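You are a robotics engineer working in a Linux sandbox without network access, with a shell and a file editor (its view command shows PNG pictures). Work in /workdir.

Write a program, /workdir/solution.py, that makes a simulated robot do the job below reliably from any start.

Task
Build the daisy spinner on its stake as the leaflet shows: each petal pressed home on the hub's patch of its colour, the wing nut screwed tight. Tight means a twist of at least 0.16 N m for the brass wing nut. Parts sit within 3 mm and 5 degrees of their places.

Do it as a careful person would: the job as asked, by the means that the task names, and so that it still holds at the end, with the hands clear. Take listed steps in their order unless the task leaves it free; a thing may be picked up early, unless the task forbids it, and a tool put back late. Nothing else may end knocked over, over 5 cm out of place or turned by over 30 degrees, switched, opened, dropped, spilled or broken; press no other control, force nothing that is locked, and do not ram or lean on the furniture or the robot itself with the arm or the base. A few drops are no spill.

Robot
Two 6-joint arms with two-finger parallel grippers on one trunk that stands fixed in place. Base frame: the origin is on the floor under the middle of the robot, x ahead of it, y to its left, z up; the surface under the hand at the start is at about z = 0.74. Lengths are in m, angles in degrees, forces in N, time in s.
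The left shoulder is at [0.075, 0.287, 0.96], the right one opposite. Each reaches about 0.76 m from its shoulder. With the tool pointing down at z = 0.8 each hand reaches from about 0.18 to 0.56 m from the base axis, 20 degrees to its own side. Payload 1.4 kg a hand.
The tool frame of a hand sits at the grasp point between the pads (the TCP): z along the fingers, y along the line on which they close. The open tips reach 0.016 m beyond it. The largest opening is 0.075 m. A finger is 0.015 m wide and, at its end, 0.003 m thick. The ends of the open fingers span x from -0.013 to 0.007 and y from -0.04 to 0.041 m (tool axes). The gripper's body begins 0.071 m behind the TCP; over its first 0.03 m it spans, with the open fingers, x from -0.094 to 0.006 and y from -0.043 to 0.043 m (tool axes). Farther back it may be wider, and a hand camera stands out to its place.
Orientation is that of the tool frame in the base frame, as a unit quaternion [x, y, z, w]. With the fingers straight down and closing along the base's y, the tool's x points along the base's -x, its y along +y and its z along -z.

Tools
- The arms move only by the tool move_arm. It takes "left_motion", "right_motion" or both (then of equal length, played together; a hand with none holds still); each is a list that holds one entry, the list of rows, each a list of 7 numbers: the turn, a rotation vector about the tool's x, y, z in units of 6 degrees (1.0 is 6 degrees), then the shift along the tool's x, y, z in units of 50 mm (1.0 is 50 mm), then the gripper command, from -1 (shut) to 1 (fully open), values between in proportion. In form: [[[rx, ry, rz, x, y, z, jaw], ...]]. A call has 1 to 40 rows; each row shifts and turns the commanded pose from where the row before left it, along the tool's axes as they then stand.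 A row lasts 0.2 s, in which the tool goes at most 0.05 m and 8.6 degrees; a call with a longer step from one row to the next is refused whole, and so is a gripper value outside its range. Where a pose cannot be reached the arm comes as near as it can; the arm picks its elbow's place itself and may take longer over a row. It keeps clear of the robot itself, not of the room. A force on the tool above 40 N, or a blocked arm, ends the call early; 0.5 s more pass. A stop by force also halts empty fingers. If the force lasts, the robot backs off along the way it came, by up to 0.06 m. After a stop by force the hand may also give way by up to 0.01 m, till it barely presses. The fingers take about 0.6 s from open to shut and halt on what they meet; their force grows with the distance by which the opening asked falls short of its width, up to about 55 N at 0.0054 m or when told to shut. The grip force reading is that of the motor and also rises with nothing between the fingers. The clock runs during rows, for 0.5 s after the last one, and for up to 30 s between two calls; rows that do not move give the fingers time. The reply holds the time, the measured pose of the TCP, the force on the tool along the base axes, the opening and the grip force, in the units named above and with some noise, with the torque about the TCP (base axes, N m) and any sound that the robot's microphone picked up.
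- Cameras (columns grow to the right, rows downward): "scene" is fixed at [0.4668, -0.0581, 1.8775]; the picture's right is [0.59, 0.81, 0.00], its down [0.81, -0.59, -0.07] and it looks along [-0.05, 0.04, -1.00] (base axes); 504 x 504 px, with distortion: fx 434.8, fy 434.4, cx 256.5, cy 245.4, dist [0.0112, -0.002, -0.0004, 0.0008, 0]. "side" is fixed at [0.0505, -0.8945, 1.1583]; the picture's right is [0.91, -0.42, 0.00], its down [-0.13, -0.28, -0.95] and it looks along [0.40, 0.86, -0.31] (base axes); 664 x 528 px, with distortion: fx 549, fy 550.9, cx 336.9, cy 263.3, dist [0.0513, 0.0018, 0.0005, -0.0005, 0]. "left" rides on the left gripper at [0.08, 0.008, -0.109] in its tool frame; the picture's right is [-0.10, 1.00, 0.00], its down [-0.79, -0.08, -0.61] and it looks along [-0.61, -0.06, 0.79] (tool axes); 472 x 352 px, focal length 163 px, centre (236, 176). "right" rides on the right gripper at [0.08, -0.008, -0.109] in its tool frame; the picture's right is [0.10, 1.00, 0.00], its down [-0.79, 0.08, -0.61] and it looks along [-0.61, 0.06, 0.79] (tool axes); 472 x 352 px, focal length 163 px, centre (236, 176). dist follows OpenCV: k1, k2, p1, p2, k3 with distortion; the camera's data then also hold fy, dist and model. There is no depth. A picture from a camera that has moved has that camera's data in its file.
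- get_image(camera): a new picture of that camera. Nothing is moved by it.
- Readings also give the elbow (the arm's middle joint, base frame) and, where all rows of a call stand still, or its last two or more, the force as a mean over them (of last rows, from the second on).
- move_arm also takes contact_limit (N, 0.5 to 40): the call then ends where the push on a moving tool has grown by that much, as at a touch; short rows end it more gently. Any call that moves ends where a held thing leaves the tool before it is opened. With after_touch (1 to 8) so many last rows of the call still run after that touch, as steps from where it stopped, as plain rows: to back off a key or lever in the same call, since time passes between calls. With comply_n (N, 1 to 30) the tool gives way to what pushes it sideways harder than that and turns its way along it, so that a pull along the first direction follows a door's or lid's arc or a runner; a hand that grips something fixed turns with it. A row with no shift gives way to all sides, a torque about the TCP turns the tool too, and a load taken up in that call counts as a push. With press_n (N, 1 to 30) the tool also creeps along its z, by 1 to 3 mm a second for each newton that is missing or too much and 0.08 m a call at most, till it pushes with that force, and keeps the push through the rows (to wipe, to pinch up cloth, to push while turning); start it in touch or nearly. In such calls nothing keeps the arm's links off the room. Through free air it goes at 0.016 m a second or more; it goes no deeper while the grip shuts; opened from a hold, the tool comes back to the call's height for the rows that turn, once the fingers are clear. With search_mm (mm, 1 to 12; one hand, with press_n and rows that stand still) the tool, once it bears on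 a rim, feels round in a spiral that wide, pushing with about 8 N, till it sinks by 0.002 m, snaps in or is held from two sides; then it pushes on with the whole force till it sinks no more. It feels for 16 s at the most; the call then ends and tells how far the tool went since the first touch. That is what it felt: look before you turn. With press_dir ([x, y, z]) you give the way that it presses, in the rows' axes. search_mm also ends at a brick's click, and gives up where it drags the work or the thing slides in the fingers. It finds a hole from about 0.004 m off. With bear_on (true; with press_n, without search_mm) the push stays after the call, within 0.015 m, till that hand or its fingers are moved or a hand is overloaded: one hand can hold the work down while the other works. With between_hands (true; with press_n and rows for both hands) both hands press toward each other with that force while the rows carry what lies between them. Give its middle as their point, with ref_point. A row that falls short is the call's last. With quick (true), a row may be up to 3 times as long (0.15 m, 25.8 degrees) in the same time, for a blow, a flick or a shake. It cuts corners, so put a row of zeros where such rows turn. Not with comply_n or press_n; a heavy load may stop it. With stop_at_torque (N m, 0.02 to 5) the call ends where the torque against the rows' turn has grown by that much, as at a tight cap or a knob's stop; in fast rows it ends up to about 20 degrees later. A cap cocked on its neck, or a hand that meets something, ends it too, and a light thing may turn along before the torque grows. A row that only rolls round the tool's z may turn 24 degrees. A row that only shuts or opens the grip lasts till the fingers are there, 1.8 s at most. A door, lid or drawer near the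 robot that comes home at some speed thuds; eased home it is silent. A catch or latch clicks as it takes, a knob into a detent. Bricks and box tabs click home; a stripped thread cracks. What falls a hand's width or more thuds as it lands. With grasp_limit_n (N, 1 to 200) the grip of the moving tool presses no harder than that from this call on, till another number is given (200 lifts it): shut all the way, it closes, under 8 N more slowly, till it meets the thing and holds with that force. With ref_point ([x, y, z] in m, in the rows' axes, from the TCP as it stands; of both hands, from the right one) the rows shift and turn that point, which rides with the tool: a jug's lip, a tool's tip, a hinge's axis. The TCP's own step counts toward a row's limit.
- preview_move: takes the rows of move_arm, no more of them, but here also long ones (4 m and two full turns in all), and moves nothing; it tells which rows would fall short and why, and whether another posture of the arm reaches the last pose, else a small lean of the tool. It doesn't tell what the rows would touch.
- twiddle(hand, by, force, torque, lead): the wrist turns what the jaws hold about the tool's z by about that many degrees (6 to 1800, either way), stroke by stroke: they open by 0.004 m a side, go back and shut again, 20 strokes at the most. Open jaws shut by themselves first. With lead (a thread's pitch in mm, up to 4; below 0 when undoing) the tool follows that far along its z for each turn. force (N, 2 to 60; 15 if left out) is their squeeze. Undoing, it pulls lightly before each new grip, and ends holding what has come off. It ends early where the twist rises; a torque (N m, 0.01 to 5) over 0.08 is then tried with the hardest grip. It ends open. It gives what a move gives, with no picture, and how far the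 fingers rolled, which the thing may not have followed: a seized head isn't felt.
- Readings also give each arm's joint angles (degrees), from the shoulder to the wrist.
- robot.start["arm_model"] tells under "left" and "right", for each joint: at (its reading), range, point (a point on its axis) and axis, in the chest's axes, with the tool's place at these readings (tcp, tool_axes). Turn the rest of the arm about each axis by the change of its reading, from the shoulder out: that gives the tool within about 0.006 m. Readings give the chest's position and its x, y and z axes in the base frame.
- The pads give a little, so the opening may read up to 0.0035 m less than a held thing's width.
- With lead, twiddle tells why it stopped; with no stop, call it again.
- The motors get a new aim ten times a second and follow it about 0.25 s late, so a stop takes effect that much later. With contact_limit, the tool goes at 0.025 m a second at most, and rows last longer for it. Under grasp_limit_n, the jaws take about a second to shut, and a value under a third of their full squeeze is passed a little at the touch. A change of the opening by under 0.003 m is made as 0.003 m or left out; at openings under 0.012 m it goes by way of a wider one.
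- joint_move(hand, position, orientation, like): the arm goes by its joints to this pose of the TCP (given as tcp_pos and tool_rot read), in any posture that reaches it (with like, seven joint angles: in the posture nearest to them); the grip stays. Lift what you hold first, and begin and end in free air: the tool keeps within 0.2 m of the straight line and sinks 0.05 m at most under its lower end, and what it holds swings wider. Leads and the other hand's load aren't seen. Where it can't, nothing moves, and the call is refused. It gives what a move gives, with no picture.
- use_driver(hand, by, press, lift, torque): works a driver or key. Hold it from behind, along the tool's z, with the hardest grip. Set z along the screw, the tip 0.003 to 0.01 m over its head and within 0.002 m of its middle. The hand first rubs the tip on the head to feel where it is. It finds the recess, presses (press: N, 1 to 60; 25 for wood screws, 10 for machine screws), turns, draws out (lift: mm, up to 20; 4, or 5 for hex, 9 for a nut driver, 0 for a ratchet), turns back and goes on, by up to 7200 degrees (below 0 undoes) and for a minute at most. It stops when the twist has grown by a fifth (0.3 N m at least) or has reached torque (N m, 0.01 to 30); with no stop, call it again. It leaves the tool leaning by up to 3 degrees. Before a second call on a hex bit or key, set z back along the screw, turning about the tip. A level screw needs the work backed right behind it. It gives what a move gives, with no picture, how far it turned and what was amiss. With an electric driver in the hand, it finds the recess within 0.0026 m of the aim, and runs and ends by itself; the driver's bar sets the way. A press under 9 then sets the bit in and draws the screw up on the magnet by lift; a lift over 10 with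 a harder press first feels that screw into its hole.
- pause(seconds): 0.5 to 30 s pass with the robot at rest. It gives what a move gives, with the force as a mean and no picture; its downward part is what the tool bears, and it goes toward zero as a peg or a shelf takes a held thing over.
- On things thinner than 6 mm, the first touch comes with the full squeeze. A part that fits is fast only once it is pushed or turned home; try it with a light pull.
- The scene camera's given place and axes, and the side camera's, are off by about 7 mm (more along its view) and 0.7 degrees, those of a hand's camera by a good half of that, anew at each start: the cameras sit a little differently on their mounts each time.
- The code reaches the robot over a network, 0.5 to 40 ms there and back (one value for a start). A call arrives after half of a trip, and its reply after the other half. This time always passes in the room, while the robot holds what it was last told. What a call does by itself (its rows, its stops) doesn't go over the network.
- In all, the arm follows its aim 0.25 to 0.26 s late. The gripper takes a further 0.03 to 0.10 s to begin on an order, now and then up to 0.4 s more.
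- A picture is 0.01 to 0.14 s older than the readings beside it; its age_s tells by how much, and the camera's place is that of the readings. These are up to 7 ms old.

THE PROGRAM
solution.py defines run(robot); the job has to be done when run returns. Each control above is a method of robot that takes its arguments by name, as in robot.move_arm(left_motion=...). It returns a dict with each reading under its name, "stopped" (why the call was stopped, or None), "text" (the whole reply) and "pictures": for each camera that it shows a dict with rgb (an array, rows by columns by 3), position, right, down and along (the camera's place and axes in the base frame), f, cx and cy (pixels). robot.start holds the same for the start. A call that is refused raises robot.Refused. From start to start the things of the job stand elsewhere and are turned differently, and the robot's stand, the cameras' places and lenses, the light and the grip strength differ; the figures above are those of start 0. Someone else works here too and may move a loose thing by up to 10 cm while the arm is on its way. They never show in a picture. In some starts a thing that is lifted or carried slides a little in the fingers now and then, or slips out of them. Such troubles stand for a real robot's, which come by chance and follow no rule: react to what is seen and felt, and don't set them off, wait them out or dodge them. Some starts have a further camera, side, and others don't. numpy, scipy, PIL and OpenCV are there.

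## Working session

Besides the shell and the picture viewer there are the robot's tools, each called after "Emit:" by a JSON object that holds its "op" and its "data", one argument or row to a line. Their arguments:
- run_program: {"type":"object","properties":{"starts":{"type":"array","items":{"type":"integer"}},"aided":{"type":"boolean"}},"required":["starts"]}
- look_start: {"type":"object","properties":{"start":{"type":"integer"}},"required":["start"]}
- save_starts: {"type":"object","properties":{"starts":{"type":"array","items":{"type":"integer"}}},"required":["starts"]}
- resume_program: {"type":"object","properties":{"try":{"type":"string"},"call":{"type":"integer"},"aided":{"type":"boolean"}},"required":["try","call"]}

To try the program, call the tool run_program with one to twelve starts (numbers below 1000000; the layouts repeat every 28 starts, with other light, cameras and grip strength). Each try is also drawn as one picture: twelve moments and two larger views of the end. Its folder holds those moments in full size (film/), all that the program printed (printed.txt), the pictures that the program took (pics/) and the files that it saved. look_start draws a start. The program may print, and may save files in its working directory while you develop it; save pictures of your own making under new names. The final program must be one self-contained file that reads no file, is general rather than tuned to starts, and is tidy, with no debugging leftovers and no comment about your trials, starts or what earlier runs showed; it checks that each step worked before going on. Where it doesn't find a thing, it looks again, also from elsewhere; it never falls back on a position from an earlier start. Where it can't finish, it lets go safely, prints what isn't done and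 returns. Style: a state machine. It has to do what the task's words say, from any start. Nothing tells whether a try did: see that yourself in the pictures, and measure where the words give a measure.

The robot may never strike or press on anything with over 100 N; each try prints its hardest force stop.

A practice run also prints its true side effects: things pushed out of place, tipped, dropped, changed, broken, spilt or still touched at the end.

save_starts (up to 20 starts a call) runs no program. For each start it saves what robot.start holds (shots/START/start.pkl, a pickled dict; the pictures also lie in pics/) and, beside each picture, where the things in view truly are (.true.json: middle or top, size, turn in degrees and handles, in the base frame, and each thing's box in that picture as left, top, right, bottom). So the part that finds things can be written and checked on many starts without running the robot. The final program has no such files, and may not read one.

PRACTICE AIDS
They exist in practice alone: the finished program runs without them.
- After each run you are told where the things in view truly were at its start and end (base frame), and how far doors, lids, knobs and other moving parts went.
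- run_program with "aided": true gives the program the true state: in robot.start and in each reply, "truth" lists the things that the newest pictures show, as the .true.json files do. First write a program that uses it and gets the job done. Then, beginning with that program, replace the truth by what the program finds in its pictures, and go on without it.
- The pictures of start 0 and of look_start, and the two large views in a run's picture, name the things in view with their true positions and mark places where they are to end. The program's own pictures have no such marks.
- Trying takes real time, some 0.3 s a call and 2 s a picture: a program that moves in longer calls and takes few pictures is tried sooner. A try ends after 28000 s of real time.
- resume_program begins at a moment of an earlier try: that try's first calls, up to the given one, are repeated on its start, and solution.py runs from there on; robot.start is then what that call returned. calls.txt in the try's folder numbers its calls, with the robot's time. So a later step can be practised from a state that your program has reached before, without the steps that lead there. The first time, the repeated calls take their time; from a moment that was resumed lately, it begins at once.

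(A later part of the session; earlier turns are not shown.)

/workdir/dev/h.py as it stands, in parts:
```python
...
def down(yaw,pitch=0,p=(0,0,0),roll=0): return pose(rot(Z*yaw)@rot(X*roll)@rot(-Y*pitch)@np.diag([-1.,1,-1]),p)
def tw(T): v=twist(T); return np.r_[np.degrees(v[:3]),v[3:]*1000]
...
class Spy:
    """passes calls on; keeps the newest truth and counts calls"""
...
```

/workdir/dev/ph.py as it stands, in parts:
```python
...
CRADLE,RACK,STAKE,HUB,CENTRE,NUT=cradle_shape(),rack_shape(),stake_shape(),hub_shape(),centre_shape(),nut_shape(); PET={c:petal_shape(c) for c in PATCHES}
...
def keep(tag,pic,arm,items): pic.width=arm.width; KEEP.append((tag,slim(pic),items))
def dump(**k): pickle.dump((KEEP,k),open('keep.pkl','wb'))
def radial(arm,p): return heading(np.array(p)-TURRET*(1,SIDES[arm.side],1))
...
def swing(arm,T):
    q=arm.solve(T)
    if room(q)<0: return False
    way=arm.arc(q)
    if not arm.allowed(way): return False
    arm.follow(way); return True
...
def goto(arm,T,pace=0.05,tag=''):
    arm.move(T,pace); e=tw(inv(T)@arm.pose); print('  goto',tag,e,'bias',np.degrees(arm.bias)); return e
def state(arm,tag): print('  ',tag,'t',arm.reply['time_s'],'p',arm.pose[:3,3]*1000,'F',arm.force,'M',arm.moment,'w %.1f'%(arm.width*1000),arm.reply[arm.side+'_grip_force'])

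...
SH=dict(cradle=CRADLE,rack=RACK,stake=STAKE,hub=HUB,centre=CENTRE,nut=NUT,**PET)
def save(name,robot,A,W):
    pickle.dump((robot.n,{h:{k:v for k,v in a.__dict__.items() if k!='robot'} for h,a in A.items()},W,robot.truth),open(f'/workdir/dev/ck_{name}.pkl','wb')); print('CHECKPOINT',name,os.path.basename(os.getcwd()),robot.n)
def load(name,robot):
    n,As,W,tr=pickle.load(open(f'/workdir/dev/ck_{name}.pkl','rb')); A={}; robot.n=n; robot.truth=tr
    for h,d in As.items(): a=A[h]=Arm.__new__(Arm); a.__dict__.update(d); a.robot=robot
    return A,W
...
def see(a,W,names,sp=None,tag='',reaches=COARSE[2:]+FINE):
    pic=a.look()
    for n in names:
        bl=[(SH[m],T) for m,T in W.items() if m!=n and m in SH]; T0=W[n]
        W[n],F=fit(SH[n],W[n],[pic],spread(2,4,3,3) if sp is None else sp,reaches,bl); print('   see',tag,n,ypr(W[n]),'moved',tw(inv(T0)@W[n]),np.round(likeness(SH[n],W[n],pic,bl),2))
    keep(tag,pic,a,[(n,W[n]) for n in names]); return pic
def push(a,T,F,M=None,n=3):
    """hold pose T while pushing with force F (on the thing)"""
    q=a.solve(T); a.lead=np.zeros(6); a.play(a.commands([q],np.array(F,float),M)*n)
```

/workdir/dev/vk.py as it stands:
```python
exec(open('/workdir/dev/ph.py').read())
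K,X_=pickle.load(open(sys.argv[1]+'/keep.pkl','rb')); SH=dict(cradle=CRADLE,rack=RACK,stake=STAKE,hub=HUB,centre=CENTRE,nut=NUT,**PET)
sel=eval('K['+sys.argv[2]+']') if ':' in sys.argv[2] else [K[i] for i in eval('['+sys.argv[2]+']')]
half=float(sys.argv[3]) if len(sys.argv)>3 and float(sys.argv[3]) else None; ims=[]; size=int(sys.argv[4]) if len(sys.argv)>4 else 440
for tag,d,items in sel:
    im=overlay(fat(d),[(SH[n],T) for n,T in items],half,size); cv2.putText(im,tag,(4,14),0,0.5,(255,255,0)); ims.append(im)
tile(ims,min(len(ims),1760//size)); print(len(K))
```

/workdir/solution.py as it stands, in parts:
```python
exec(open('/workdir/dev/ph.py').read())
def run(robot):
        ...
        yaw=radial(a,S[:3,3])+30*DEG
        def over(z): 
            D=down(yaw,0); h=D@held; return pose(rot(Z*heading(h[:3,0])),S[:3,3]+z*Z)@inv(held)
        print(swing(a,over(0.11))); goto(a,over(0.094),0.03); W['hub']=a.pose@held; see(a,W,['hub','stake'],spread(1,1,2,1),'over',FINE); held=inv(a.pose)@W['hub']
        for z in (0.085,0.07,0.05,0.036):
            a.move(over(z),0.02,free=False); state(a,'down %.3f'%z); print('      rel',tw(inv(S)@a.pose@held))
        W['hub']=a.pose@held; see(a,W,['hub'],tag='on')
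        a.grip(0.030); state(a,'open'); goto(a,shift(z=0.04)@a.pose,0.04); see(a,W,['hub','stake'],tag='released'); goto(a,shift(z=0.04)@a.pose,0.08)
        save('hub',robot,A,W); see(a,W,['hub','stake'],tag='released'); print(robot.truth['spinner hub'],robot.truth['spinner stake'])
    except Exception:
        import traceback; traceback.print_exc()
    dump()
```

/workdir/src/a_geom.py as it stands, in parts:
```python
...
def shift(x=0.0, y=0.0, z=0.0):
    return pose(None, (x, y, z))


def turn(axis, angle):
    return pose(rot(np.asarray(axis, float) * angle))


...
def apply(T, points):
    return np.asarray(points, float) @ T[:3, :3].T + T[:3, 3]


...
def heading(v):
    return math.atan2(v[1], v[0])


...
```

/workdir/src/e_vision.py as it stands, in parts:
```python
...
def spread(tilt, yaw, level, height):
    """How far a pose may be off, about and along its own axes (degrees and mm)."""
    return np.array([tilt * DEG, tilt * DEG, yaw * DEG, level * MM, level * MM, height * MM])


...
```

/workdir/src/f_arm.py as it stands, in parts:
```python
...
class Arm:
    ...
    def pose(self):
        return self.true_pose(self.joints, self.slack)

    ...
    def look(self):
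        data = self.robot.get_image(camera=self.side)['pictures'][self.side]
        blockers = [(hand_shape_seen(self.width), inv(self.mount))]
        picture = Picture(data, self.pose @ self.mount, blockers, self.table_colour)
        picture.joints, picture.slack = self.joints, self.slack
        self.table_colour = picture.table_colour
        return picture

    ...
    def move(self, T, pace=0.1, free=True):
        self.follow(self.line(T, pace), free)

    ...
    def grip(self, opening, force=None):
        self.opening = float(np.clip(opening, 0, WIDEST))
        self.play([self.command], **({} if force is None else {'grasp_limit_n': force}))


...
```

Emit:
{"op": "run_program", "data": {
  "starts": [1],
  "aided": true
}}

```text
start 1: the program ran to its end; ended at 106 s after 78 calls; force stops 0; side effects: none; picture: runs/011_start1/film.png
truly, at the start (base frame, m): spinner hub middle [0.305, 0.17, 0.752], turned -129.0 degrees; daisy centre middle [0.557, -0.079, 0.748], turned 40.0 degrees; red petal middle [0.498, -0.153, 0.749], turned -162.0 degrees; orange petal middle [0.428, 0.317, 0.771], turned 30.0 degrees; yellow petal middle [0.267, -0.277, 0.748], turned -82.0 degrees; green petal middle [0.224, 0.346, 0.748], turned 52.0 degrees; blue petal middle [0.381, -0.054, 0.748], turned 83.0 degrees; purple petal middle [0.427, 0.143, 0.748], turned -10.0 degrees; brass wing nut middle [0.28, -0.118, 0.748], turned -73.0 degrees; spinner stake middle [0.358, 0.05, 0.787], turned -90.0 degrees; right petal rack middle [0.427, -0.229, 0.754], turned -99.0 degrees; left petal rack middle [0.365, 0.309, 0.754], turned 90.0 degrees; daisy spinner leaflet middle [0.724, 0.12, 0.873], turned -93.0 degrees
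truly, at the end (base frame, m): spinner hub middle [0.474, 0.05, 0.788], turned -92.0 degrees; daisy centre middle [0.557, -0.079, 0.748], turned 40.0 degrees; red petal middle [0.498, -0.153, 0.749], turned -162.0 degrees; orange petal middle [0.428, 0.317, 0.771], turned 30.0 degrees; yellow petal middle [0.267, -0.277, 0.748], turned -82.0 degrees; green petal middle [0.224, 0.346, 0.748], turned 52.0 degrees; blue petal middle [0.381, -0.054, 0.748], turned 83.0 degrees; purple petal middle [0.427, 0.143, 0.748], turned -10.0 degrees; brass wing nut middle [0.28, -0.118, 0.748], turned -73.0 degrees; spinner stake middle [0.357, 0.05, 0.787], turned -90.0 degrees; daisy spinner leaflet middle [0.724, 0.12, 0.873], turned -93.0 degrees; left petal rack middle [0.365, 0.309, 0.754], turned 90.0 degrees; right petal rack middle [0.427, -0.229, 0.754], turned -99.0 degrees
26.6
  goto  [ 0.23 -0.02 -0.03  0.38  0.1  -0.68] bias [-0.1  -0.05 -0.09 -0.03  0.11  0.03]
   lifted t 89.0 p [301.99 172.02 892.23] F [-0.3 -1.  -0.9] M [0.02 0.03 0.01] w 23.0 25.9
   see  hub [-129.42   -0.28   -0.2   302.75  171.05  861.64] moved [ 0.08  0.08 -0.    0.04 -0.22  0.16] [0.81 0.72]
False
  goto  [-0.65  0.46  0.13  2.6   2.3   1.13] bias [-0.09  0.1  -0.33 -0.03 -0.03 -0.01]
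   see over hub [-91.68   0.52  -0.23 472.82  52.69 832.79] moved [ 0.23 -0.12 -0.05 -0.01  0.12 -0.05] [0.84 0.72]
   see over stake [ -0.11  -0.2   -0.25 475.5   47.72 739.91] moved [-0.25 -0.2  -0.11  0.   -2.28 -0.09] [0.86 0.28]
   down 0.085 t 98.8 p [475.43  49.81 851.01] F [ 1.8 -1.8  1. ] M [-0.02 -0.01 -0.03] w 23.0 26.4
      rel [ -0.19   0.25 -91.45   1.09  -0.23  80.37]
   down 0.070 t 100.1 p [475.41  49.66 835.58] F [ 2.9 -1.6 -1.1] M [-0.02  0.01  0.01] w 23.0 26.3
      rel [ -0.23   0.32 -91.3    1.03  -0.37  64.93]
   down 0.050 t 101.8 p [475.03  49.59 817.44] F [ 3.7 -1.9 -0.6] M [-0.03  0.03 -0.03] w 23.0 26.1
      rel [ -0.22   0.17 -91.56   0.7   -0.5   46.79]
   down 0.036 t 103.2 p [475.06  49.52 808.78] F [ 2.2 -1.7  1.9] M [ 0.02  0.06 -0.03] w 23.0 26.4
      rel [ -0.02  -0.28 -91.63   0.95  -0.65  38.14]
   see on hub [-91.76  -0.23   0.83 476.74  49.32 778.36] moved [ 0.66 -0.05 -0.13  0.03  0.29  0.22] [0.84 0.7 ]
   open t 104.2 p [474.53  49.91 809.43] F [-0.73  0.64  0.05] M [-0.03  0.01 -0.01] w 29.9 0.2
  goto  [-0.07 -0.09  0.08 -0.03 -0.3   0.38] bias [-0.06  0.1  -0.37  0.02 -0.07 -0.02]
   see released hub [-91.71   0.48  -0.06 476.7   49.43 777.69] moved [-0.89  0.71  0.05 -0.12 -0.05 -0.66] [0.83 0.87]
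   see released stake [ -1.14   0.29  -1.66 476.03  47.53 740.81] moved [-1.4   0.5  -1.02  0.53 -0.19  0.9 ] [0.89 0.22]
Traceback (most recent call last):
  File "solution.py", line 28, in run
    a.grip(0.030); state(a,'open'); goto(a,shift(z=0.04)@a.pose,0.04); see(a,W,['hub','stake'],tag='released'); goto(a,shift(z=0.04)@a.pose,0.08)
                                                                                                                ~~~~^^^^^^^^^^^^^^^^^^^^^^^^^^^^^
  File "<string>", line 42, in goto
  File "/workdir/src/f_arm.py", line 159, in move
    self.follow(self.line(T, pace), free)
                ~~~~~~~~~^^^^^^^^^
  File "/workdir/src/f_arm.py", line 155, in line
    raise Setback(f'the {self.side} arm cannot reach along that line')
<run_path>.Setback: the left arm cannot reach along that line
```

```bash
cd /workdir && python3 - <<'EOF'
s=open('solution.py').read()
s=s.replace("; goto(a,shift(z=0.04)@a.pose,0.08)\n","; print(swing(a,down(-30*DEG,20*DEG,(0.42,0.08,0.9))))\n")
s=s.replace("print(robot.truth['spinner hub'],robot.truth['spinner stake'])\n","print(robot.truth['spinner hub'],robot.truth['spinner stake'])\n        petal(robot,a,W,'green','purple',1)\n")
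open('solution.py','w').write(s)
open('dev/ph.py','a').write('''
def grasp_of(way,pitch,gx=0.003,gz=0.002):
    """tool pose in the petal's frame; way=+1: blade toward the camera"""
    R=rot(Z*(0 if way<0 else math.pi))@rot(-Y*pitch)@np.diag([-1.,1,-1]); return pose(R,(gx,0,gz))@shift(-0.0007,0,-TIP)
def level(P): return pose(rot(Z*heading(P[:3,0])),P[:3,3])
def fetch(robot,a,W,c,way,pitch=15*DEG):
    G=grasp_of(way,pitch)
    def at(z):
        P=level(W[c]); P[:3,3]=apply(W[c],[0,0,0.006])-0.006*Z; return shift(z=z)@P@G
    print(swing(a,shift(z=0.0)@down(radial(a,at(0)[:3,3]),20*DEG,at(0.11)[:3,3])),swing(a,at(0.09))); a.grip(0.028)
    goto(a,at(0.06),0.08); see(a,W,[c],spread(3,3,4,3),'pre'); goto(a,at(0.02),0.06); see(a,W,[c],None,'pre'); goto(a,at(0),0.025); state(a,'down'); see(a,W,[c],None,'down',FINE)
    a.grip(0,200); state(a,'gripped'); P=level(W[c]); P[:3,3]=apply(W[c],[0,0,0.006])-0.006*Z; held=inv(a.pose)@P; held[1,3]=0
    goto(a,shift(z=0.09)@a.pose,0.08); state(a,'lifted'); W[c]=a.pose@held; see(a,W,[c],spread(2,4,3,3)*[1,2,1,1,1,1],'held'); held=inv(a.pose)@W[c]; print('held vs plan',tw(G@held)); return held
def petal(robot,a,W,c,patch,way,pitch=15*DEG):
    held=fetch(robot,a,W,c,way,pitch)
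    def seat(): return W['hub']@turn(Z,PATCHES[patch]*DEG)@shift(0.0291,0,0.0118)
    def rel(): return tw(inv(seat())@a.pose@held)
    print(swing(a,shift(z=0.055)@seat()@inv(held))); goto(a,shift(z=0.02)@seat()@inv(held),0.05)
    for i in range(2):
        W[c]=a.pose@held; see(a,W,[c,'hub'],spread(1,2,2,1),'over',FINE); held=inv(a.pose)@W[c]; print('   rel',rel()); goto(a,seat()@shift(z=0.0105)@inv(held),0.02)
    save('over_'+c,robot,{a.side:a},dict(W,held=held))
    for z in (0.007,0.004,0.001,-0.002):
        a.move(seat()@shift(z=z)@inv(held),0.01,free=False); state(a,'z %.3f'%z); print('   rel',rel())
    for F in (0,4,8,12,16,20,25,30):
        if F: push(a,seat()@inv(held),-F*Z); state(a,'F %d'%F); print('   rel',rel())
        V=dict(W); V[c]=a.pose@held; V['hub']=W['hub']; pic=a.look(); T,_=fit(SH[c],V[c],[pic],spread(3,3,3,3),FINE); H,_=fit(HUB,V['hub'],[pic],spread(3,3,3,3),FINE,[(SH[c],T)]); keep('F%d'%F,pic,a,[(c,T),('hub',H)])
        print('     seen',tw(inv(H@turn(Z,PATCHES[patch]*DEG)@shift(0.0291,0,0.0118))@T),'hub',tw(inv(W['hub'])@H),[(robot.truth[n]['centre'],robot.truth[n]['tilt']) for n in (c+' petal','spinner hub','spinner stake')])
    push(a,a.pose,-2*Z); a.grip(0.024); state(a,'open'); W[c]=seat(); goto(a,shift(z=0.03)@a.pose,0.04); see(a,W,[c,'hub'],None,'after'); print('   rel',tw(inv(seat())@W[c]))
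''')
EOF
```

```text
(no output)
```

Emit:
{"op": "run_program", "data": {
  "starts": [1],
  "aided": true
}}

```text
start 1: the program ran to its end; ended at 119 s after 88 calls; force stops 0; side effects: none; picture: runs/012_start1/film.png
truly, at the start (base frame, m): spinner hub middle [0.305, 0.17, 0.752], turned -129.0 degrees; daisy centre middle [0.557, -0.079, 0.748], turned 40.0 degrees; red petal middle [0.498, -0.153, 0.749], turned -162.0 degrees; orange petal middle [0.428, 0.317, 0.771], turned 30.0 degrees; yellow petal middle [0.267, -0.277, 0.748], turned -82.0 degrees; green petal middle [0.224, 0.346, 0.748], turned 52.0 degrees; blue petal middle [0.381, -0.054, 0.748], turned 83.0 degrees; purple petal middle [0.427, 0.143, 0.748], turned -10.0 degrees; brass wing nut middle [0.28, -0.118, 0.748], turned -73.0 degrees; spinner stake middle [0.358, 0.05, 0.787], turned -90.0 degrees; right petal rack middle [0.427, -0.229, 0.754], turned -99.0 degrees; left petal rack middle [0.365, 0.309, 0.754], turned 90.0 degrees; daisy spinner leaflet middle [0.724, 0.12, 0.873], turned -93.0 degrees
truly, at the end (base frame, m): spinner hub middle [0.473, 0.051, 0.788], turned -91.0 degrees; daisy centre middle [0.557, -0.079, 0.748], turned 40.0 degrees; red petal middle [0.498, -0.153, 0.749], turned -162.0 degrees; orange petal middle [0.428, 0.317, 0.771], turned 30.0 degrees; yellow petal middle [0.267, -0.277, 0.748], turned -82.0 degrees; green petal middle [0.224, 0.346, 0.748], turned 52.0 degrees; blue petal middle [0.381, -0.054, 0.748], turned 83.0 degrees; purple petal middle [0.427, 0.143, 0.748], turned -10.0 degrees; brass wing nut middle [0.28, -0.118, 0.748], turned -73.0 degrees; left petal rack middle [0.365, 0.309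, 0.754], turned 90.0 degrees; spinner stake middle [0.355, 0.05, 0.787], turned -90.0 degrees
  0. ] M [-0.02  0.    0.01] w 23.0 26.4
      rel [ -0.01  -0.18 -91.13   0.68  -0.87  67.91]
   down 0.050 t 102.2 p [473.24  50.81 812.62] F [-2.2  0.6 -0.8] M [ 0.   -0.01  0.  ] w 23.0 26.4
      rel [ -0.01   0.55 -91.21  -1.68   0.92  41.93]
   down 0.036 t 103.3 p [474.01  49.99 807.99] F [ 2.7 -2.   5.4] M [0.08 0.03 0.01] w 23.0 26.1
      rel [ -0.16   0.05 -91.23  -0.79  -0.12  37.3 ]
   see on hub [-91.21  -0.12   0.08 474.81  49.9  777.59] moved [ 0.21 -0.05  0.02 -0.02  0.11  0.29] [0.84 0.71]
   open t 104.4 p [474.41  49.72 806.78] F [ 1.39 -0.46  2.15] M [ 0.04 -0.02  0.02] w 29.9 0.0
  goto  [-0.1   0.38 -0.1   1.73  1.7   4.57] bias [ 0.01  0.43 -0.68  0.57  0.16  0.02]
   see released hub [-91.2    0.14  -0.08 474.59  50.01 778.38] moved [-0.16  0.26  0.01 -0.1  -0.23  0.79] [0.85 0.85]
   see released stake [ -0.71   0.4   -1.15 474.42  48.26 740.82] moved [-0.82  0.63 -0.59 -1.08  0.72  0.94] [0.84 0.22]
True
CHECKPOINT hub 012_start1 80
   see released hub [-91.15   0.03   0.05 473.97  50.8  777.79] moved [ 0.14 -0.1   0.05 -0.77 -0.63 -0.59] [0.76 0.99]
   see released stake [ -0.44  -0.13  -1.5  474.34  48.49 739.23] moved [-0.35 -0.54  0.26 -0.07  0.26 -1.58] [0.87 0.38]
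{'name': 'spinner hub', 'centre': [0.473, 0.051, 0.788], 'size': [0.088, 0.088, 0.024], 'yaw': -91.0, 'tilt': 0, 'foot_top_z': [0.776, 0.8]} {'name': 'spinner stake', 'centre': [0.355, 0.05, 0.787], 'size': [0.03, 0.265, 0.083], 'yaw': -90.0, 'tilt': 0, 'foot_top_z': [0.746, 0.829]}
False True
  goto  [-0.35  0.85  0.24  2.47  0.34  1.35] bias [ 0.04 -0.05 -0.34  0.31  0.12 -0.02]
   see pre green [-128.17    0.91  -13.93  254.09  387.28  742.41] moved [-0.92  0.92  0.04 -2.05 -0.4   1.47] [0.89 0.86]
Traceback (most recent call last):
  File "solution.py", line 30, in run
    petal(robot,a,W,'green','purple',1)
    ~~~~~^^^^^^^^^^^^^^^^^^^^^^^^^^^^^^
  File "<string>", line 82, in petal
  File "<string>", line 78, in fetch
  File "<string>", line 42, in goto
  File "/workdir/src/f_arm.py", line 159, in move
    self.follow(self.line(T, pace), free)
    ~~~~~~~~~~~^^^^^^^^^^^^^^^^^^^^^^^^^^
  File "/workdir/src/f_arm.py", line 143, in follow
    self.play(self.commands(list(way) + [way[-1]]), **options)
    ~~~~~~~~~^^^^^^^^^^^^^^^^^^^^^^^^^^^^^^^^^^^^^^^^^^^^^^^^^
  File "/workdir/src/f_arm.py", line 123, in play
    raise Setback(f"the {self.side} arm was stopped: {reply['stopped'] or 'out of reach'}")
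<run_path>.Setback: the left arm was stopped: out of reach
```

```bash
cd /workdir && sed -n '/CHECKPOINT hub/,$p' runs/012_start1/printed.txt
```

```text
CHECKPOINT hub 012_start1 80
   see released hub [-91.15   0.03   0.05 473.97  50.8  777.79] moved [ 0.14 -0.1   0.05 -0.77 -0.63 -0.59] [0.76 0.99]
   see released stake [ -0.44  -0.13  -1.5  474.34  48.49 739.23] moved [-0.35 -0.54  0.26 -0.07  0.26 -1.58] [0.87 0.38]
{'name': 'spinner hub', 'centre': [0.473, 0.051, 0.788], 'size': [0.088, 0.088, 0.024], 'yaw': -91.0, 'tilt': 0, 'foot_top_z': [0.776, 0.8]} {'name': 'spinner stake', 'centre': [0.355, 0.05, 0.787], 'size': [0.03, 0.265, 0.083], 'yaw': -90.0, 'tilt': 0, 'foot_top_z': [0.746, 0.829]}
False True
  goto  [-0.35  0.85  0.24  2.47  0.34  1.35] bias [ 0.04 -0.05 -0.34  0.31  0.12 -0.02]
   see pre green [-128.17    0.91  -13.93  254.09  387.28  742.41] moved [-0.92  0.92  0.04 -2.05 -0.4   1.47] [0.89 0.86]
Traceback (most recent call last):
  File "solution.py", line 30, in run
    petal(robot,a,W,'green','purple',1)
    ~~~~~^^^^^^^^^^^^^^^^^^^^^^^^^^^^^^
  File "<string>", line 82, in petal
  File "<string>", line 78, in fetch
  File "<string>", line 42, in goto
  File "/workdir/src/f_arm.py", line 159, in move
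    self.follow(self.line(T, pace), free)
    ~~~~~~~~~~~^^^^^^^^^^^^^^^^^^^^^^^^^^
  File "/workdir/src/f_arm.py", line 143, in follow
    self.play(self.commands(list(way) + [way[-1]]), **options)
    ~~~~~~~~~^^^^^^^^^^^^^^^^^^^^^^^^^^^^^^^^^^^^^^^^^^^^^^^^^
  File "/workdir/src/f_arm.py", line 123, in play
    raise Setback(f"the {self.side} arm was stopped: {reply['stopped'] or 'out of reach'}")
<run_path>.Setback: the left arm was stopped: out of reach
```

```bash
cd /workdir && cp solution.py dev/test_hub.py && cat > solution.py <<'EOF'
exec(open('/workdir/dev/ph.py').read())
def run(robot):
    robot=Spy(robot); A,W=load('hub',robot); a=A['left']
    try:
        see(a,W,['hub']); petal(robot,a,W,'orange','blue',1); print(swing(a,down(-30*DEG,20*DEG,(0.42,0.08,0.9)))); save('p1',robot,A,W)
    except Exception:
        import traceback; traceback.print_exc()
    dump()
EOF
```

```text
(no output)
```

Emit:
{"op": "resume_program", "data": {
  "try": "012_start1",
  "call": 80,
  "aided": true
}}

```text
start 1: the program ran to its end; ended at 151 s after 47 calls; force stops 0; side effects: none; picture: runs/013_start1/film.png
truly, at the start (base frame, m): spinner hub middle [0.305, 0.17, 0.752], turned -129.0 degrees; daisy centre middle [0.557, -0.079, 0.748], turned 40.0 degrees; red petal middle [0.498, -0.153, 0.749], turned -162.0 degrees; orange petal middle [0.428, 0.317, 0.771], turned 30.0 degrees; yellow petal middle [0.267, -0.277, 0.748], turned -82.0 degrees; green petal middle [0.224, 0.346, 0.748], turned 52.0 degrees; blue petal middle [0.381, -0.054, 0.748], turned 83.0 degrees; purple petal middle [0.427, 0.143, 0.748], turned -10.0 degrees; brass wing nut middle [0.28, -0.118, 0.748], turned -73.0 degrees; spinner stake middle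 [0.358, 0.05, 0.787], turned -90.0 degrees; right petal rack middle [0.427, -0.229, 0.754], turned -99.0 degrees; left petal rack middle [0.365, 0.309, 0.754], turned 90.0 degrees; daisy spinner leaflet middle [0.724, 0.12, 0.873], turned -93.0 degrees
truly, at the end (base frame, m): spinner hub middle [0.473, 0.05, 0.788], turned -91.0 degrees; daisy centre middle [0.557, -0.079, 0.748], turned 40.0 degrees; red petal middle [0.498, -0.153, 0.749], turned -162.0 degrees; orange petal middle [0.407, 0.091, 0.788], turned 89.0 degrees; yellow petal middle [0.267, -0.277, 0.748], turned -82.0 degrees; green petal middle [0.224, 0.346, 0.748], turned 52.0 degrees; blue petal middle [0.381, -0.054, 0.748], turned 83.0 degrees; purple petal middle [0.427, 0.143, 0.748], turned -10.0 degrees; brass wing nut middle [0.28, -0.118, 0.748], turned -73.0 degrees; spinner stake middle [0.355, 0.05, 0.787], turned -90.0 degrees; left petal rack middle [0.364, 0.309, 0.754], turned 89.0 degrees; daisy spinner leaflet middle [0.724, 0.12, 0.873], turned -93.0 degrees; right petal rack middle [0.427, -0.229, 0.754], turned -99.0 degrees
 0.25 -0.04  0.01] [([0.407, 0.092, 0.795], 1), ([0.473, 0.051, 0.788], 3), ([0.355, 0.051, 0.788], 0)]
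   F 8 t 139.1 p [443.92  68.26 804.87] F [ 0.99 -0.8   4.45] M [0.03 0.   0.04] w 13.3 54.5
   rel [-0.17 -0.   -0.05 -0.06 -0.07 -0.76]
     seen [-0.57 -2.19 -0.43 -0.68 -0.52  0.8 ] hub [ 1.7  -1.48  0.27  0.39 -0.36 -0.36] [([0.407, 0.092, 0.795], 1), ([0.473, 0.051, 0.788], 3), ([0.355, 0.051, 0.788], 0)]
   F 12 t 140.3 p [443.41  68.2  803.98] F [ 0.12 -0.1   6.39] M [-0.01  0.03  0.03] w 13.3 53.8
   rel [ 0.07 -0.1   0.04  0.37  0.32 -1.65]
     seen [-0.42 -2.3  -0.44 -0.45 -0.36  0.87] hub [ 1.54 -1.76  0.33  0.57 -0.71 -1.3 ] [([0.407, 0.092, 0.795], 1), ([0.473, 0.051, 0.788], 3), ([0.355, 0.051, 0.788], 0)]
   F 16 t 141.5 p [443.52  68.88 803.27] F [ 1.1  -0.72 10.79] M [0.   0.01 0.04] w 13.3 53.6
   rel [-0.14 -0.18 -0.03  0.65 -0.39 -2.37]
     seen [-0.97 -1.   -0.94  0.21 -0.67 -0.5 ] hub [ 0.25 -1.26  0.76  0.09 -0.29 -1.35] [([0.407, 0.092, 0.794], 1), ([0.473, 0.051, 0.788], 3), ([0.355, 0.051, 0.788], 0)]
   F 20 t 142.7 p [442.72  68.69 802.23] F [ 0.31  0.18 13.77] M [-0.03 -0.05  0.01] w 13.3 53.8
   rel [ 0.05 -0.36  0.03  1.29  0.25 -3.43]
     seen [ 0.47  0.7  -0.34  0.39  0.06 -3.03] hub [-0.7   0.85  0.25 -0.4  -0.93 -0.86] [([0.407, 0.092, 0.794], 1), ([0.473, 0.051, 0.788], 3), ([0.355, 0.051, 0.788], 0)]
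   F 25 t 143.9 p [442.67  69.28 801.2 ] F [ 1.55 -0.32 19.07] M [ 0.02  0.03 -0.02] w 13.3 53.9
   rel [-0.11 -0.42  0.06  1.65 -0.29 -4.47]
     seen [ 1.41 -1.87 -1.59  2.1  -0.96 -3.15] hub [ 2.01  0.46  1.47  0.22  0.72 -0.43] [([0.407, 0.092, 0.794], 1), ([0.473, 0.051, 0.788], 3), ([0.355, 0.051, 0.788], 1)]
   F 30 t 145.1 p [440.63  70.18 799.44] F [ 0.57 -0.23 23.04] M [-0.01  0.03  0.07] w 13.3 53.7
   rel [-0.02 -0.91 -0.    4.    0.02 -6.28]
     seen [ 2.17 -1.07 -0.98  2.48  0.06 -6.97] hub [ 1.1   1.56  0.8  -1.15 -1.05  0.91] [([0.407, 0.092, 0.794], 1), ([0.473, 0.051, 0.788], 3), ([0.355, 0.051, 0.788], 1)]
   open t 147.4 p [443.96  68.37 805.47] F [-0.05 -0.1   2.31] M [ 0.01  0.   -0.01] w 24.5 0.2
  goto  [-0.    0.    0.01  0.06  0.03  0.43] bias [ 0.03 -0.15 -0.25  0.25  0.05  0.06]
   see after orange [148.8    6.3    0.57 449.23  64.17 788.75] moved [ 0.66  6.39 -0.37 -1.62  0.71  0.17] [0.86 0.84]
   see after hub [-91.12  -1.32   1.72 473.55  49.47 778.07] moved [ 1.76 -1.43 -0.23  1.22  0.4   1.34] [0.75 0.65]
   rel [ 0.3   4.15 -0.14 -1.1   0.04 -0.06]
True
CHECKPOINT p1 013_start1 127
```

```bash
cd /workdir && cat runs/013*/printed.txt
```

```text
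   see  hub [-91.08   0.17   0.05 473.92  50.86 777.83] moved [ 0.13  0.03  0.12 -0.83 -0.68 -0.56] [0.76 0.99]
True True
  goto  [ 0.13  0.09 -0.11  0.09  0.51  0.39] bias [-0.05 -0.06 -0.37  0.33  0.07  0.06]
   see pre orange [ 89.52   0.23  -0.43 426.3  267.04 763.54] moved [-0.43  0.23 -0.48 -0.96  1.7  -0.16] [0.81 0.83]
  goto  [ 0.05  0.05  0.02 -0.42  0.85  0.96] bias [-0.   -0.18 -0.27  0.34  0.05  0.09]
   see pre orange [ 89.47   0.51   0.22 426.34 267.49 764.29] moved [ 0.66  0.28 -0.05  0.45 -0.04  0.75] [0.8  0.85]
  goto  [ 0.07  0.04  0.2  -0.94 -0.62  0.18] bias [ 0.07 -0.14 -0.32  0.35  0.04  0.08]
   down t 121.1 p [425.8  273.06 782.  ] F [ 0.5 -0.2  0.3] M [0.01 0.01 0.02] w 27.0 0.1
   see down orange [ 89.37   0.45   0.39 426.18 267.57 764.29] moved [ 0.17 -0.06 -0.11  0.08  0.16 -0.  ] [0.77 0.86]
   gripped t 122.1 p [425.57 273.21 781.45] F [-0.13 -0.22  1.11] M [0.11 0.02 0.02] w 13.3 54.5
  goto  [ 0.06 -0.1  -0.04  0.03 -0.93 -0.08] bias [ 0.05 -0.09 -0.39  0.33  0.08  0.07]
   lifted t 124.1 p [424.63 273.26 871.52] F [-0.4  0.3  0.3] M [0.   0.   0.02] w 13.3 54.3
   see held orange [ 89.41   0.31  -0.24 424.42 268.07 854.05] moved [-0.31  0.22  0.02  0.41  0.13 -0.32] [0.68 0.72]
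held vs plan [-0.31  0.3   0.13  1.28  0.13  0.16]
True
  goto  [-0.17  0.07 -0.18  0.02 -0.5  -0.91] bias [ 0.1  -0.16 -0.24  0.31 -0.02  0.18]
   see over orange [149.51  -0.11  -0.72 448.75  65.95 811.  ] moved [-0.43  0.    0.38 -0.01 -0.42  0.47] [0.82 0.69]
   see over hub [-90.79   0.2    0.11 473.42  50.83 776.89] moved [ 0.07  0.04  0.3   0.04 -0.5  -0.94] [0.84 0.54]
   rel [-0.48 -0.11  0.3  -0.17 -0.51 22.31]
  goto  [ 0.1   0.29  0.18 -0.1   0.77 -0.79] bias [ 0.05 -0.21 -0.05  0.07  0.03  0.06]
   see over orange [148.96  -0.31  -0.3  448.57  66.32 799.93] moved [-0.11 -0.02 -0.06 -0.01  0.07 -0.01] [0.83 0.69]
   see over hub [-90.86   0.11  -0.05 473.17  50.71 776.73] moved [-0.16 -0.1  -0.08  0.12 -0.24 -0.15] [0.85 0.44]
   rel [-0.23 -0.21 -0.18  0.06 -0.81 11.35]
  goto  [ 0.04 -0.11 -0.07  0.81  0.28  0.23] bias [ 0.03 -0.13 -0.24  0.22  0.05  0.07]
CHECKPOINT over_orange 013_start1 102
   z 0.007 t 132.8 p [444.82  68.1  814.48] F [-0.5  0.1  0.3] M [-0.02  0.01 -0.02] w 13.3 54.5
   rel [ 0.03  0.31  0.23 -1.   -0.37  8.88]
   z 0.004 t 134.2 p [444.39  68.1  810.98] F [ 0.4 -0.1  0.4] M [0.01 0.03 0.01] w 13.3 54.1
   rel [-0.27  0.22 -0.07 -0.61 -0.2   5.37]
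   z 0.001 t 135.5 p [444.17  67.35 806.77] F [-0.2  0.2  0.1] M [0.02 0.   0.02] w 13.3 54.1
   rel [ 0.13  0.19 -0.1  -0.8   0.68  1.16]
   z -0.002 t 136.7 p [444.45  68.49 805.61] F [ 0.3 -1.5  1.3] M [ 0.03  0.01 -0.02] w 13.3 54.5
   rel [ 0.05  0.1   0.03 -0.43 -0.47 -0.01]
     seen [-0.27 -2.23 -0.47 -0.67 -0.49  1.03] hub [ 1.81 -1.54  0.36  0.22  0.23  0.21] [([0.407, 0.092, 0.795], 1), ([0.473, 0.051, 0.788], 2), ([0.355, 0.05, 0.788], 0)]
   F 4 t 137.8 p [444.12  68.33 805.33] F [ 0.75 -0.01  2.24] M [ 0.    0.04 -0.03] w 13.3 53.8
   rel [-0.22  0.04  0.11 -0.21 -0.25 -0.29]
     seen [-0.37 -2.25 -0.41 -0.65 -0.49  0.96] hub [ 1.88 -1.39  0.39  0.25 -0.04  0.01] [([0.407, 0.092, 0.795], 1), ([0.473, 0.051, 0.788], 3), ([0.355, 0.051, 0.788], 0)]
   F 8 t 139.1 p [443.92  68.26 804.87] F [ 0.99 -0.8   4.45] M [0.03 0.   0.04] w 13.3 54.5
   rel [-0.17 -0.   -0.05 -0.06 -0.07 -0.76]
     seen [-0.57 -2.19 -0.43 -0.68 -0.52  0.8 ] hub [ 1.7  -1.48  0.27  0.39 -0.36 -0.36] [([0.407, 0.092, 0.795], 1), ([0.473, 0.051, 0.788], 3), ([0.355, 0.051, 0.788], 0)]
   F 12 t 140.3 p [443.41  68.2  803.98] F [ 0.12 -0.1   6.39] M [-0.01  0.03  0.03] w 13.3 53.8
   rel [ 0.07 -0.1   0.04  0.37  0.32 -1.65]
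     seen [-0.42 -2.3  -0.44 -0.45 -0.36  0.87] hub [ 1.54 -1.76  0.33  0.57 -0.71 -1.3 ] [([0.407, 0.092, 0.795], 1), ([0.473, 0.051, 0.788], 3), ([0.355, 0.051, 0.788], 0)]
   F 16 t 141.5 p [443.52  68.88 803.27] F [ 1.1  -0.72 10.79] M [0.   0.01 0.04] w 13.3 53.6
   rel [-0.14 -0.18 -0.03  0.65 -0.39 -2.37]
     seen [-0.97 -1.   -0.94  0.21 -0.67 -0.5 ] hub [ 0.25 -1.26  0.76  0.09 -0.29 -1.35] [([0.407, 0.092, 0.794], 1), ([0.473, 0.051, 0.788], 3), ([0.355, 0.051, 0.788], 0)]
   F 20 t 142.7 p [442.72  68.69 802.23] F [ 0.31  0.18 13.77] M [-0.03 -0.05  0.01] w 13.3 53.8
   rel [ 0.05 -0.36  0.03  1.29  0.25 -3.43]
     seen [ 0.47  0.7  -0.34  0.39  0.06 -3.03] hub [-0.7   0.85  0.25 -0.4  -0.93 -0.86] [([0.407, 0.092, 0.794], 1), ([0.473, 0.051, 0.788], 3), ([0.355, 0.051, 0.788], 0)]
   F 25 t 143.9 p [442.67  69.28 801.2 ] F [ 1.55 -0.32 19.07] M [ 0.02  0.03 -0.02] w 13.3 53.9
   rel [-0.11 -0.42  0.06  1.65 -0.29 -4.47]
     seen [ 1.41 -1.87 -1.59  2.1  -0.96 -3.15] hub [ 2.01  0.46  1.47  0.22  0.72 -0.43] [([0.407, 0.092, 0.794], 1), ([0.473, 0.051, 0.788], 3), ([0.355, 0.051, 0.788], 1)]
   F 30 t 145.1 p [440.63  70.18 799.44] F [ 0.57 -0.23 23.04] M [-0.01  0.03  0.07] w 13.3 53.7
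   rel [-0.02 -0.91 -0.    4.    0.02 -6.28]
     seen [ 2.17 -1.07 -0.98  2.48  0.06 -6.97] hub [ 1.1   1.56  0.8  -1.15 -1.05  0.91] [([0.407, 0.092, 0.794], 1), ([0.473, 0.051, 0.788], 3), ([0.355, 0.051, 0.788], 1)]
   open t 147.4 p [443.96  68.37 805.47] F [-0.05 -0.1   2.31] M [ 0.01  0.   -0.01] w 24.5 0.2
  goto  [-0.    0.    0.01  0.06  0.03  0.43] bias [ 0.03 -0.15 -0.25  0.25  0.05  0.06]
   see after orange [148.8    6.3    0.57 449.23  64.17 788.75] moved [ 0.66  6.39 -0.37 -1.62  0.71  0.17] [0.86 0.84]
   see after hub [-91.12  -1.32   1.72 473.55  49.47 778.07] moved [ 1.76 -1.43 -0.23  1.22  0.4   1.34] [0.75 0.65]
   rel [ 0.3   4.15 -0.14 -1.1   0.04 -0.06]
True
CHECKPOINT p1 013_start1 127
```

```bash
cd /workdir && python3 dev/vk.py runs/013_start1 "4,6,7,9,11,13,14,15" 70 440
```

```text
16
```

View /workdir/view/a.png

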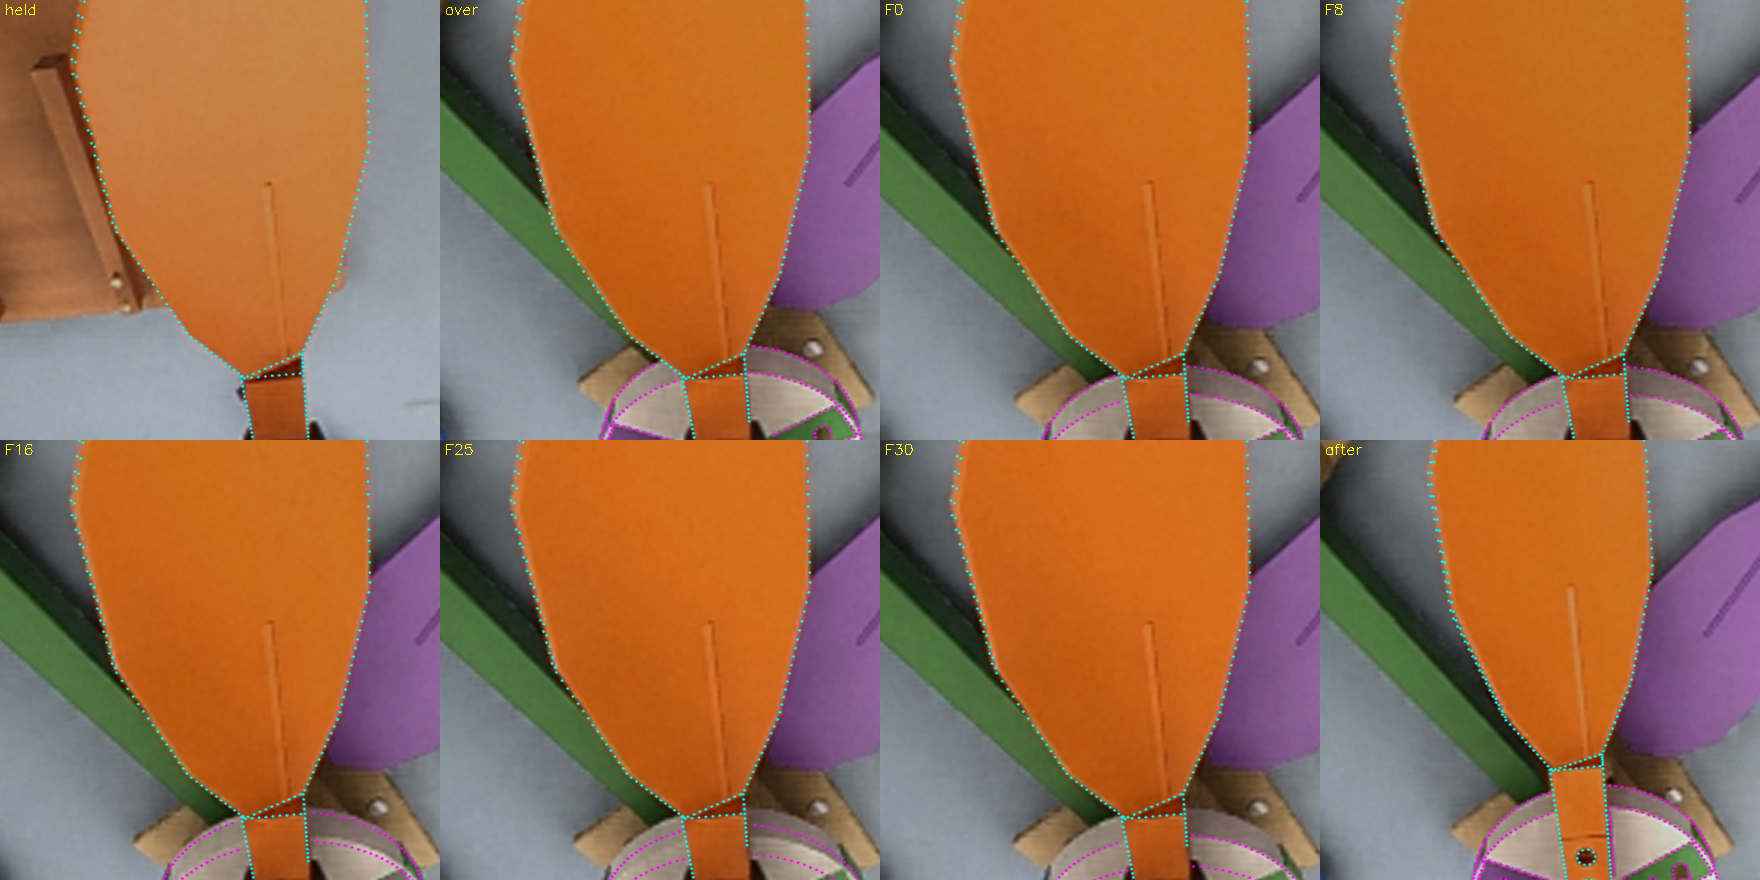

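```bash
cd /workdir && python3 - <<'EOF'
p=open('dev/ph.py').read()
p=p.replace("gx=0.003,gz=0.002","gx=0.001,gz=0.005")
i=p.index("    for F in (0,4,8")
p=p[:i]+'''    def T_(): return [(robot.truth[n]['centre'],robot.truth[n]['tilt']) for n in (c+' petal','spinner hub','spinner stake')]
    for F in FORCES:
        if F: push(a,seat()@inv(held),-F*Z); state(a,'F %d'%F); print('   rel',rel(),[l for l in robot.last['text'].split('\\n') if not l.startswith(('left_','right_','chest','time'))][:5])
        V=dict(W); V[c]=a.pose@held; pic=a.look(); T,_=fit(SH[c],V[c],[pic],spread(3,3,3,3),FINE); H,_=fit(HUB,T@inv(turn(Z,PATCHES[patch]*DEG)@shift(0.0291,0,0.0118)),[pic],spread(3,3,3,3),(4,)+FINE,[(SH[c],T)]); keep('F%d'%F,pic,a,[('hub',H),(c,T)])
        print('     seen',tw(inv(H@turn(Z,PATCHES[patch]*DEG)@shift(0.0291,0,0.0118))@T),'held',tw(inv(V[c])@T),T_())
    push(a,seat()@inv(held),-2*Z); state(a,'eased'); a.grip(0.024); state(a,'open'); W[c]=seat(); goto(a,shift(z=0.03)@a.pose,0.04); see(a,W,[c,'hub'],None,'after'); print('   rel',tw(inv(seat())@W[c]),T_())
FORCES=(0,8,14,20,26,32,38,44)
'''
open('dev/ph.py','w').write(p)
EOF
```

```text
(no output)
```

Emit:
{"op": "resume_program", "data": {
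  "try": "012_start1",
  "call": 80,
  "aided": true
}}

```text
start 1: the program ran to its end; ended at 146 s after 40 calls; force stops 0; side effects: ds petal orange is still touched; picture: runs/014_start1/film.png
truly, at the start (base frame, m): spinner hub middle [0.305, 0.17, 0.752], turned -129.0 degrees; daisy centre middle [0.557, -0.079, 0.748], turned 40.0 degrees; red petal middle [0.498, -0.153, 0.749], turned -162.0 degrees; orange petal middle [0.428, 0.317, 0.771], turned 30.0 degrees; yellow petal middle [0.267, -0.277, 0.748], turned -82.0 degrees; green petal middle [0.224, 0.346, 0.748], turned 52.0 degrees; blue petal middle [0.381, -0.054, 0.748], turned 83.0 degrees; purple petal middle [0.427, 0.143, 0.748], turned -10.0 degrees; brass wing nut middle [0.28, -0.118, 0.748], turned -73.0 degrees; spinner stake middle [0.358, 0.05, 0.787], turned -90.0 degrees; right petal rack middle [0.427, -0.229, 0.754], turned -99.0 degrees; left petal rack middle [0.365, 0.309, 0.754], turned 90.0 degrees; daisy spinner leaflet middle [0.724, 0.12, 0.873], turned -93.0 degrees
truly, at the end (base frame, m): spinner hub middle [0.473, 0.051, 0.788], turned -91.0 degrees; daisy centre middle [0.557, -0.079, 0.748], turned 40.0 degrees; red petal middle [0.498, -0.153, 0.749], turned -162.0 degrees; orange petal middle [0.406, 0.091, 0.79], turned 89.0 degrees; yellow petal middle [0.267, -0.277, 0.748], turned -82.0 degrees; green petal middle [0.224, 0.346, 0.748], turned 52.0 degrees; blue petal middle [0.381, -0.054, 0.748], turned 83.0 degrees; purple petal middle [0.427, 0.143, 0.748], turned -10.0 degrees; brass wing nut middle [0.28, -0.118, 0.748], turned -73.0 degrees; spinner stake middle [0.355, 0.051, 0.788], turned -90.0 degrees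; left petal rack middle [0.364, 0.309, 0.754], turned 89.0 degrees; daisy spinner leaflet middle [0.724, 0.12, 0.873], turned -93.0 degrees; right petal rack middle [0.427, -0.229, 0.754], turned -99.0 degrees
[ 0.33 -0.69 10.8 ] M [ 0.05 -0.15 -0.02] w 13.3 54.1
   rel [-0.02 -0.04  0.01  0.27  0.15 -2.61] ["left joints allow a turn about the tool's z of: [120.0, -120.0]"]
     seen [-0.97 -2.29 -0.48 -0.59  0.04  0.2 ] held [-0.19  0.04  0.01 -0.07 -0.03 -0.01] [([0.407, 0.091, 0.794], 1), ([0.473, 0.051, 0.788], 3), ([0.355, 0.05, 0.788], 0)]
   F 20 t 140.6 p [443.57  67.93 804.15] F [-1.13  0.19 13.28] M [-0.07 -0.22  0.02] w 13.3 53.8
   rel [ 0.03 -0.46 -0.17  1.23  0.36 -3.77] ["left joints allow a turn about the tool's z of: [120.0, -120.0]"]
     seen [-0.65 -2.54 -0.61 -0.5   0.04  0.37] held [ 0.02  0.06 -0.03 -0.03  0.02  0.05] [([0.407, 0.091, 0.794], 1), ([0.473, 0.051, 0.788], 3), ([0.355, 0.05, 0.788], 0)]
   F 26 t 141.8 p [441.71  69.16 801.5 ] F [-0.31 -0.43 20.63] M [-0.09 -0.26  0.  ] w 13.3 54.0
   rel [ 0.01 -0.73  0.05  3.54  0.23 -6.44] ["left joints allow a turn about the tool's z of: [120.0, -120.0]"]
     seen [-0.98 -2.11 -0.47 -0.41 -0.04  0.29] held [-0.47  0.74  0.05 -0.12 -0.12  0.01] [([0.407, 0.091, 0.793], 1), ([0.473, 0.05, 0.788], 3), ([0.355, 0.05, 0.788], 0)]
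   F 32 t 143.0 p [440.01  70.01 799.21] F [-1.26  0.2  24.47] M [-0.07 -0.29  0.02] w 13.3 53.8
   rel [ 0.06 -1.35 -0.11  5.63  0.41 -8.78] ["left joints allow a turn about the tool's z of: [120.0, -120.0]"]
     seen [-0.63 -0.03 -0.38 -0.51  0.09 -0.36] held [-0.2   3.41  0.09 -0.66 -0.07  0.09] [([0.406, 0.091, 0.79], 4), ([0.473, 0.05, 0.788], 4), ([0.355, 0.05, 0.788], 0)]
   F 38 t 144.3 p [438.16  71.41 793.82] F [-0.1  -0.2  28.11] M [-0.08 -0.3  -0.01] w 13.3 54.3
   rel [ -0.02  -2.05  -0.01   8.16   0.14 -14.21] ["left joints allow a turn about the tool's z of: [120.0, -120.0]"]
     seen [-0.3  -0.09 -0.42 -0.37  0.16 -0.2 ] held [ 0.08  3.56  0.05 -0.59 -0.01  0.23] [([0.406, 0.091, 0.79], 4), ([0.473, 0.05, 0.788], 4), ([0.355, 0.05, 0.788], 0)]
Traceback (most recent call last):
  File "solution.py", line 5, in run
    see(a,W,['hub']); petal(robot,a,W,'orange','blue',1); print(swing(a,down(-30*DEG,20*DEG,(0.42,0.08,0.9)))); save('p1',robot,A,W)
                      ~~~~~^^^^^^^^^^^^^^^^^^^^^^^^^^^^^
  File "<string>", line 93, in petal
  File "<string>", line 67, in push
  File "/workdir/src/f_arm.py", line 123, in play
    raise Setback(f"the {self.side} arm was stopped: {reply['stopped'] or 'out of reach'}")
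<run_path>.Setback: the left arm was stopped: stopped in row 3 (left hand): the arm was blocked; the commanded pose is now the measured one
```

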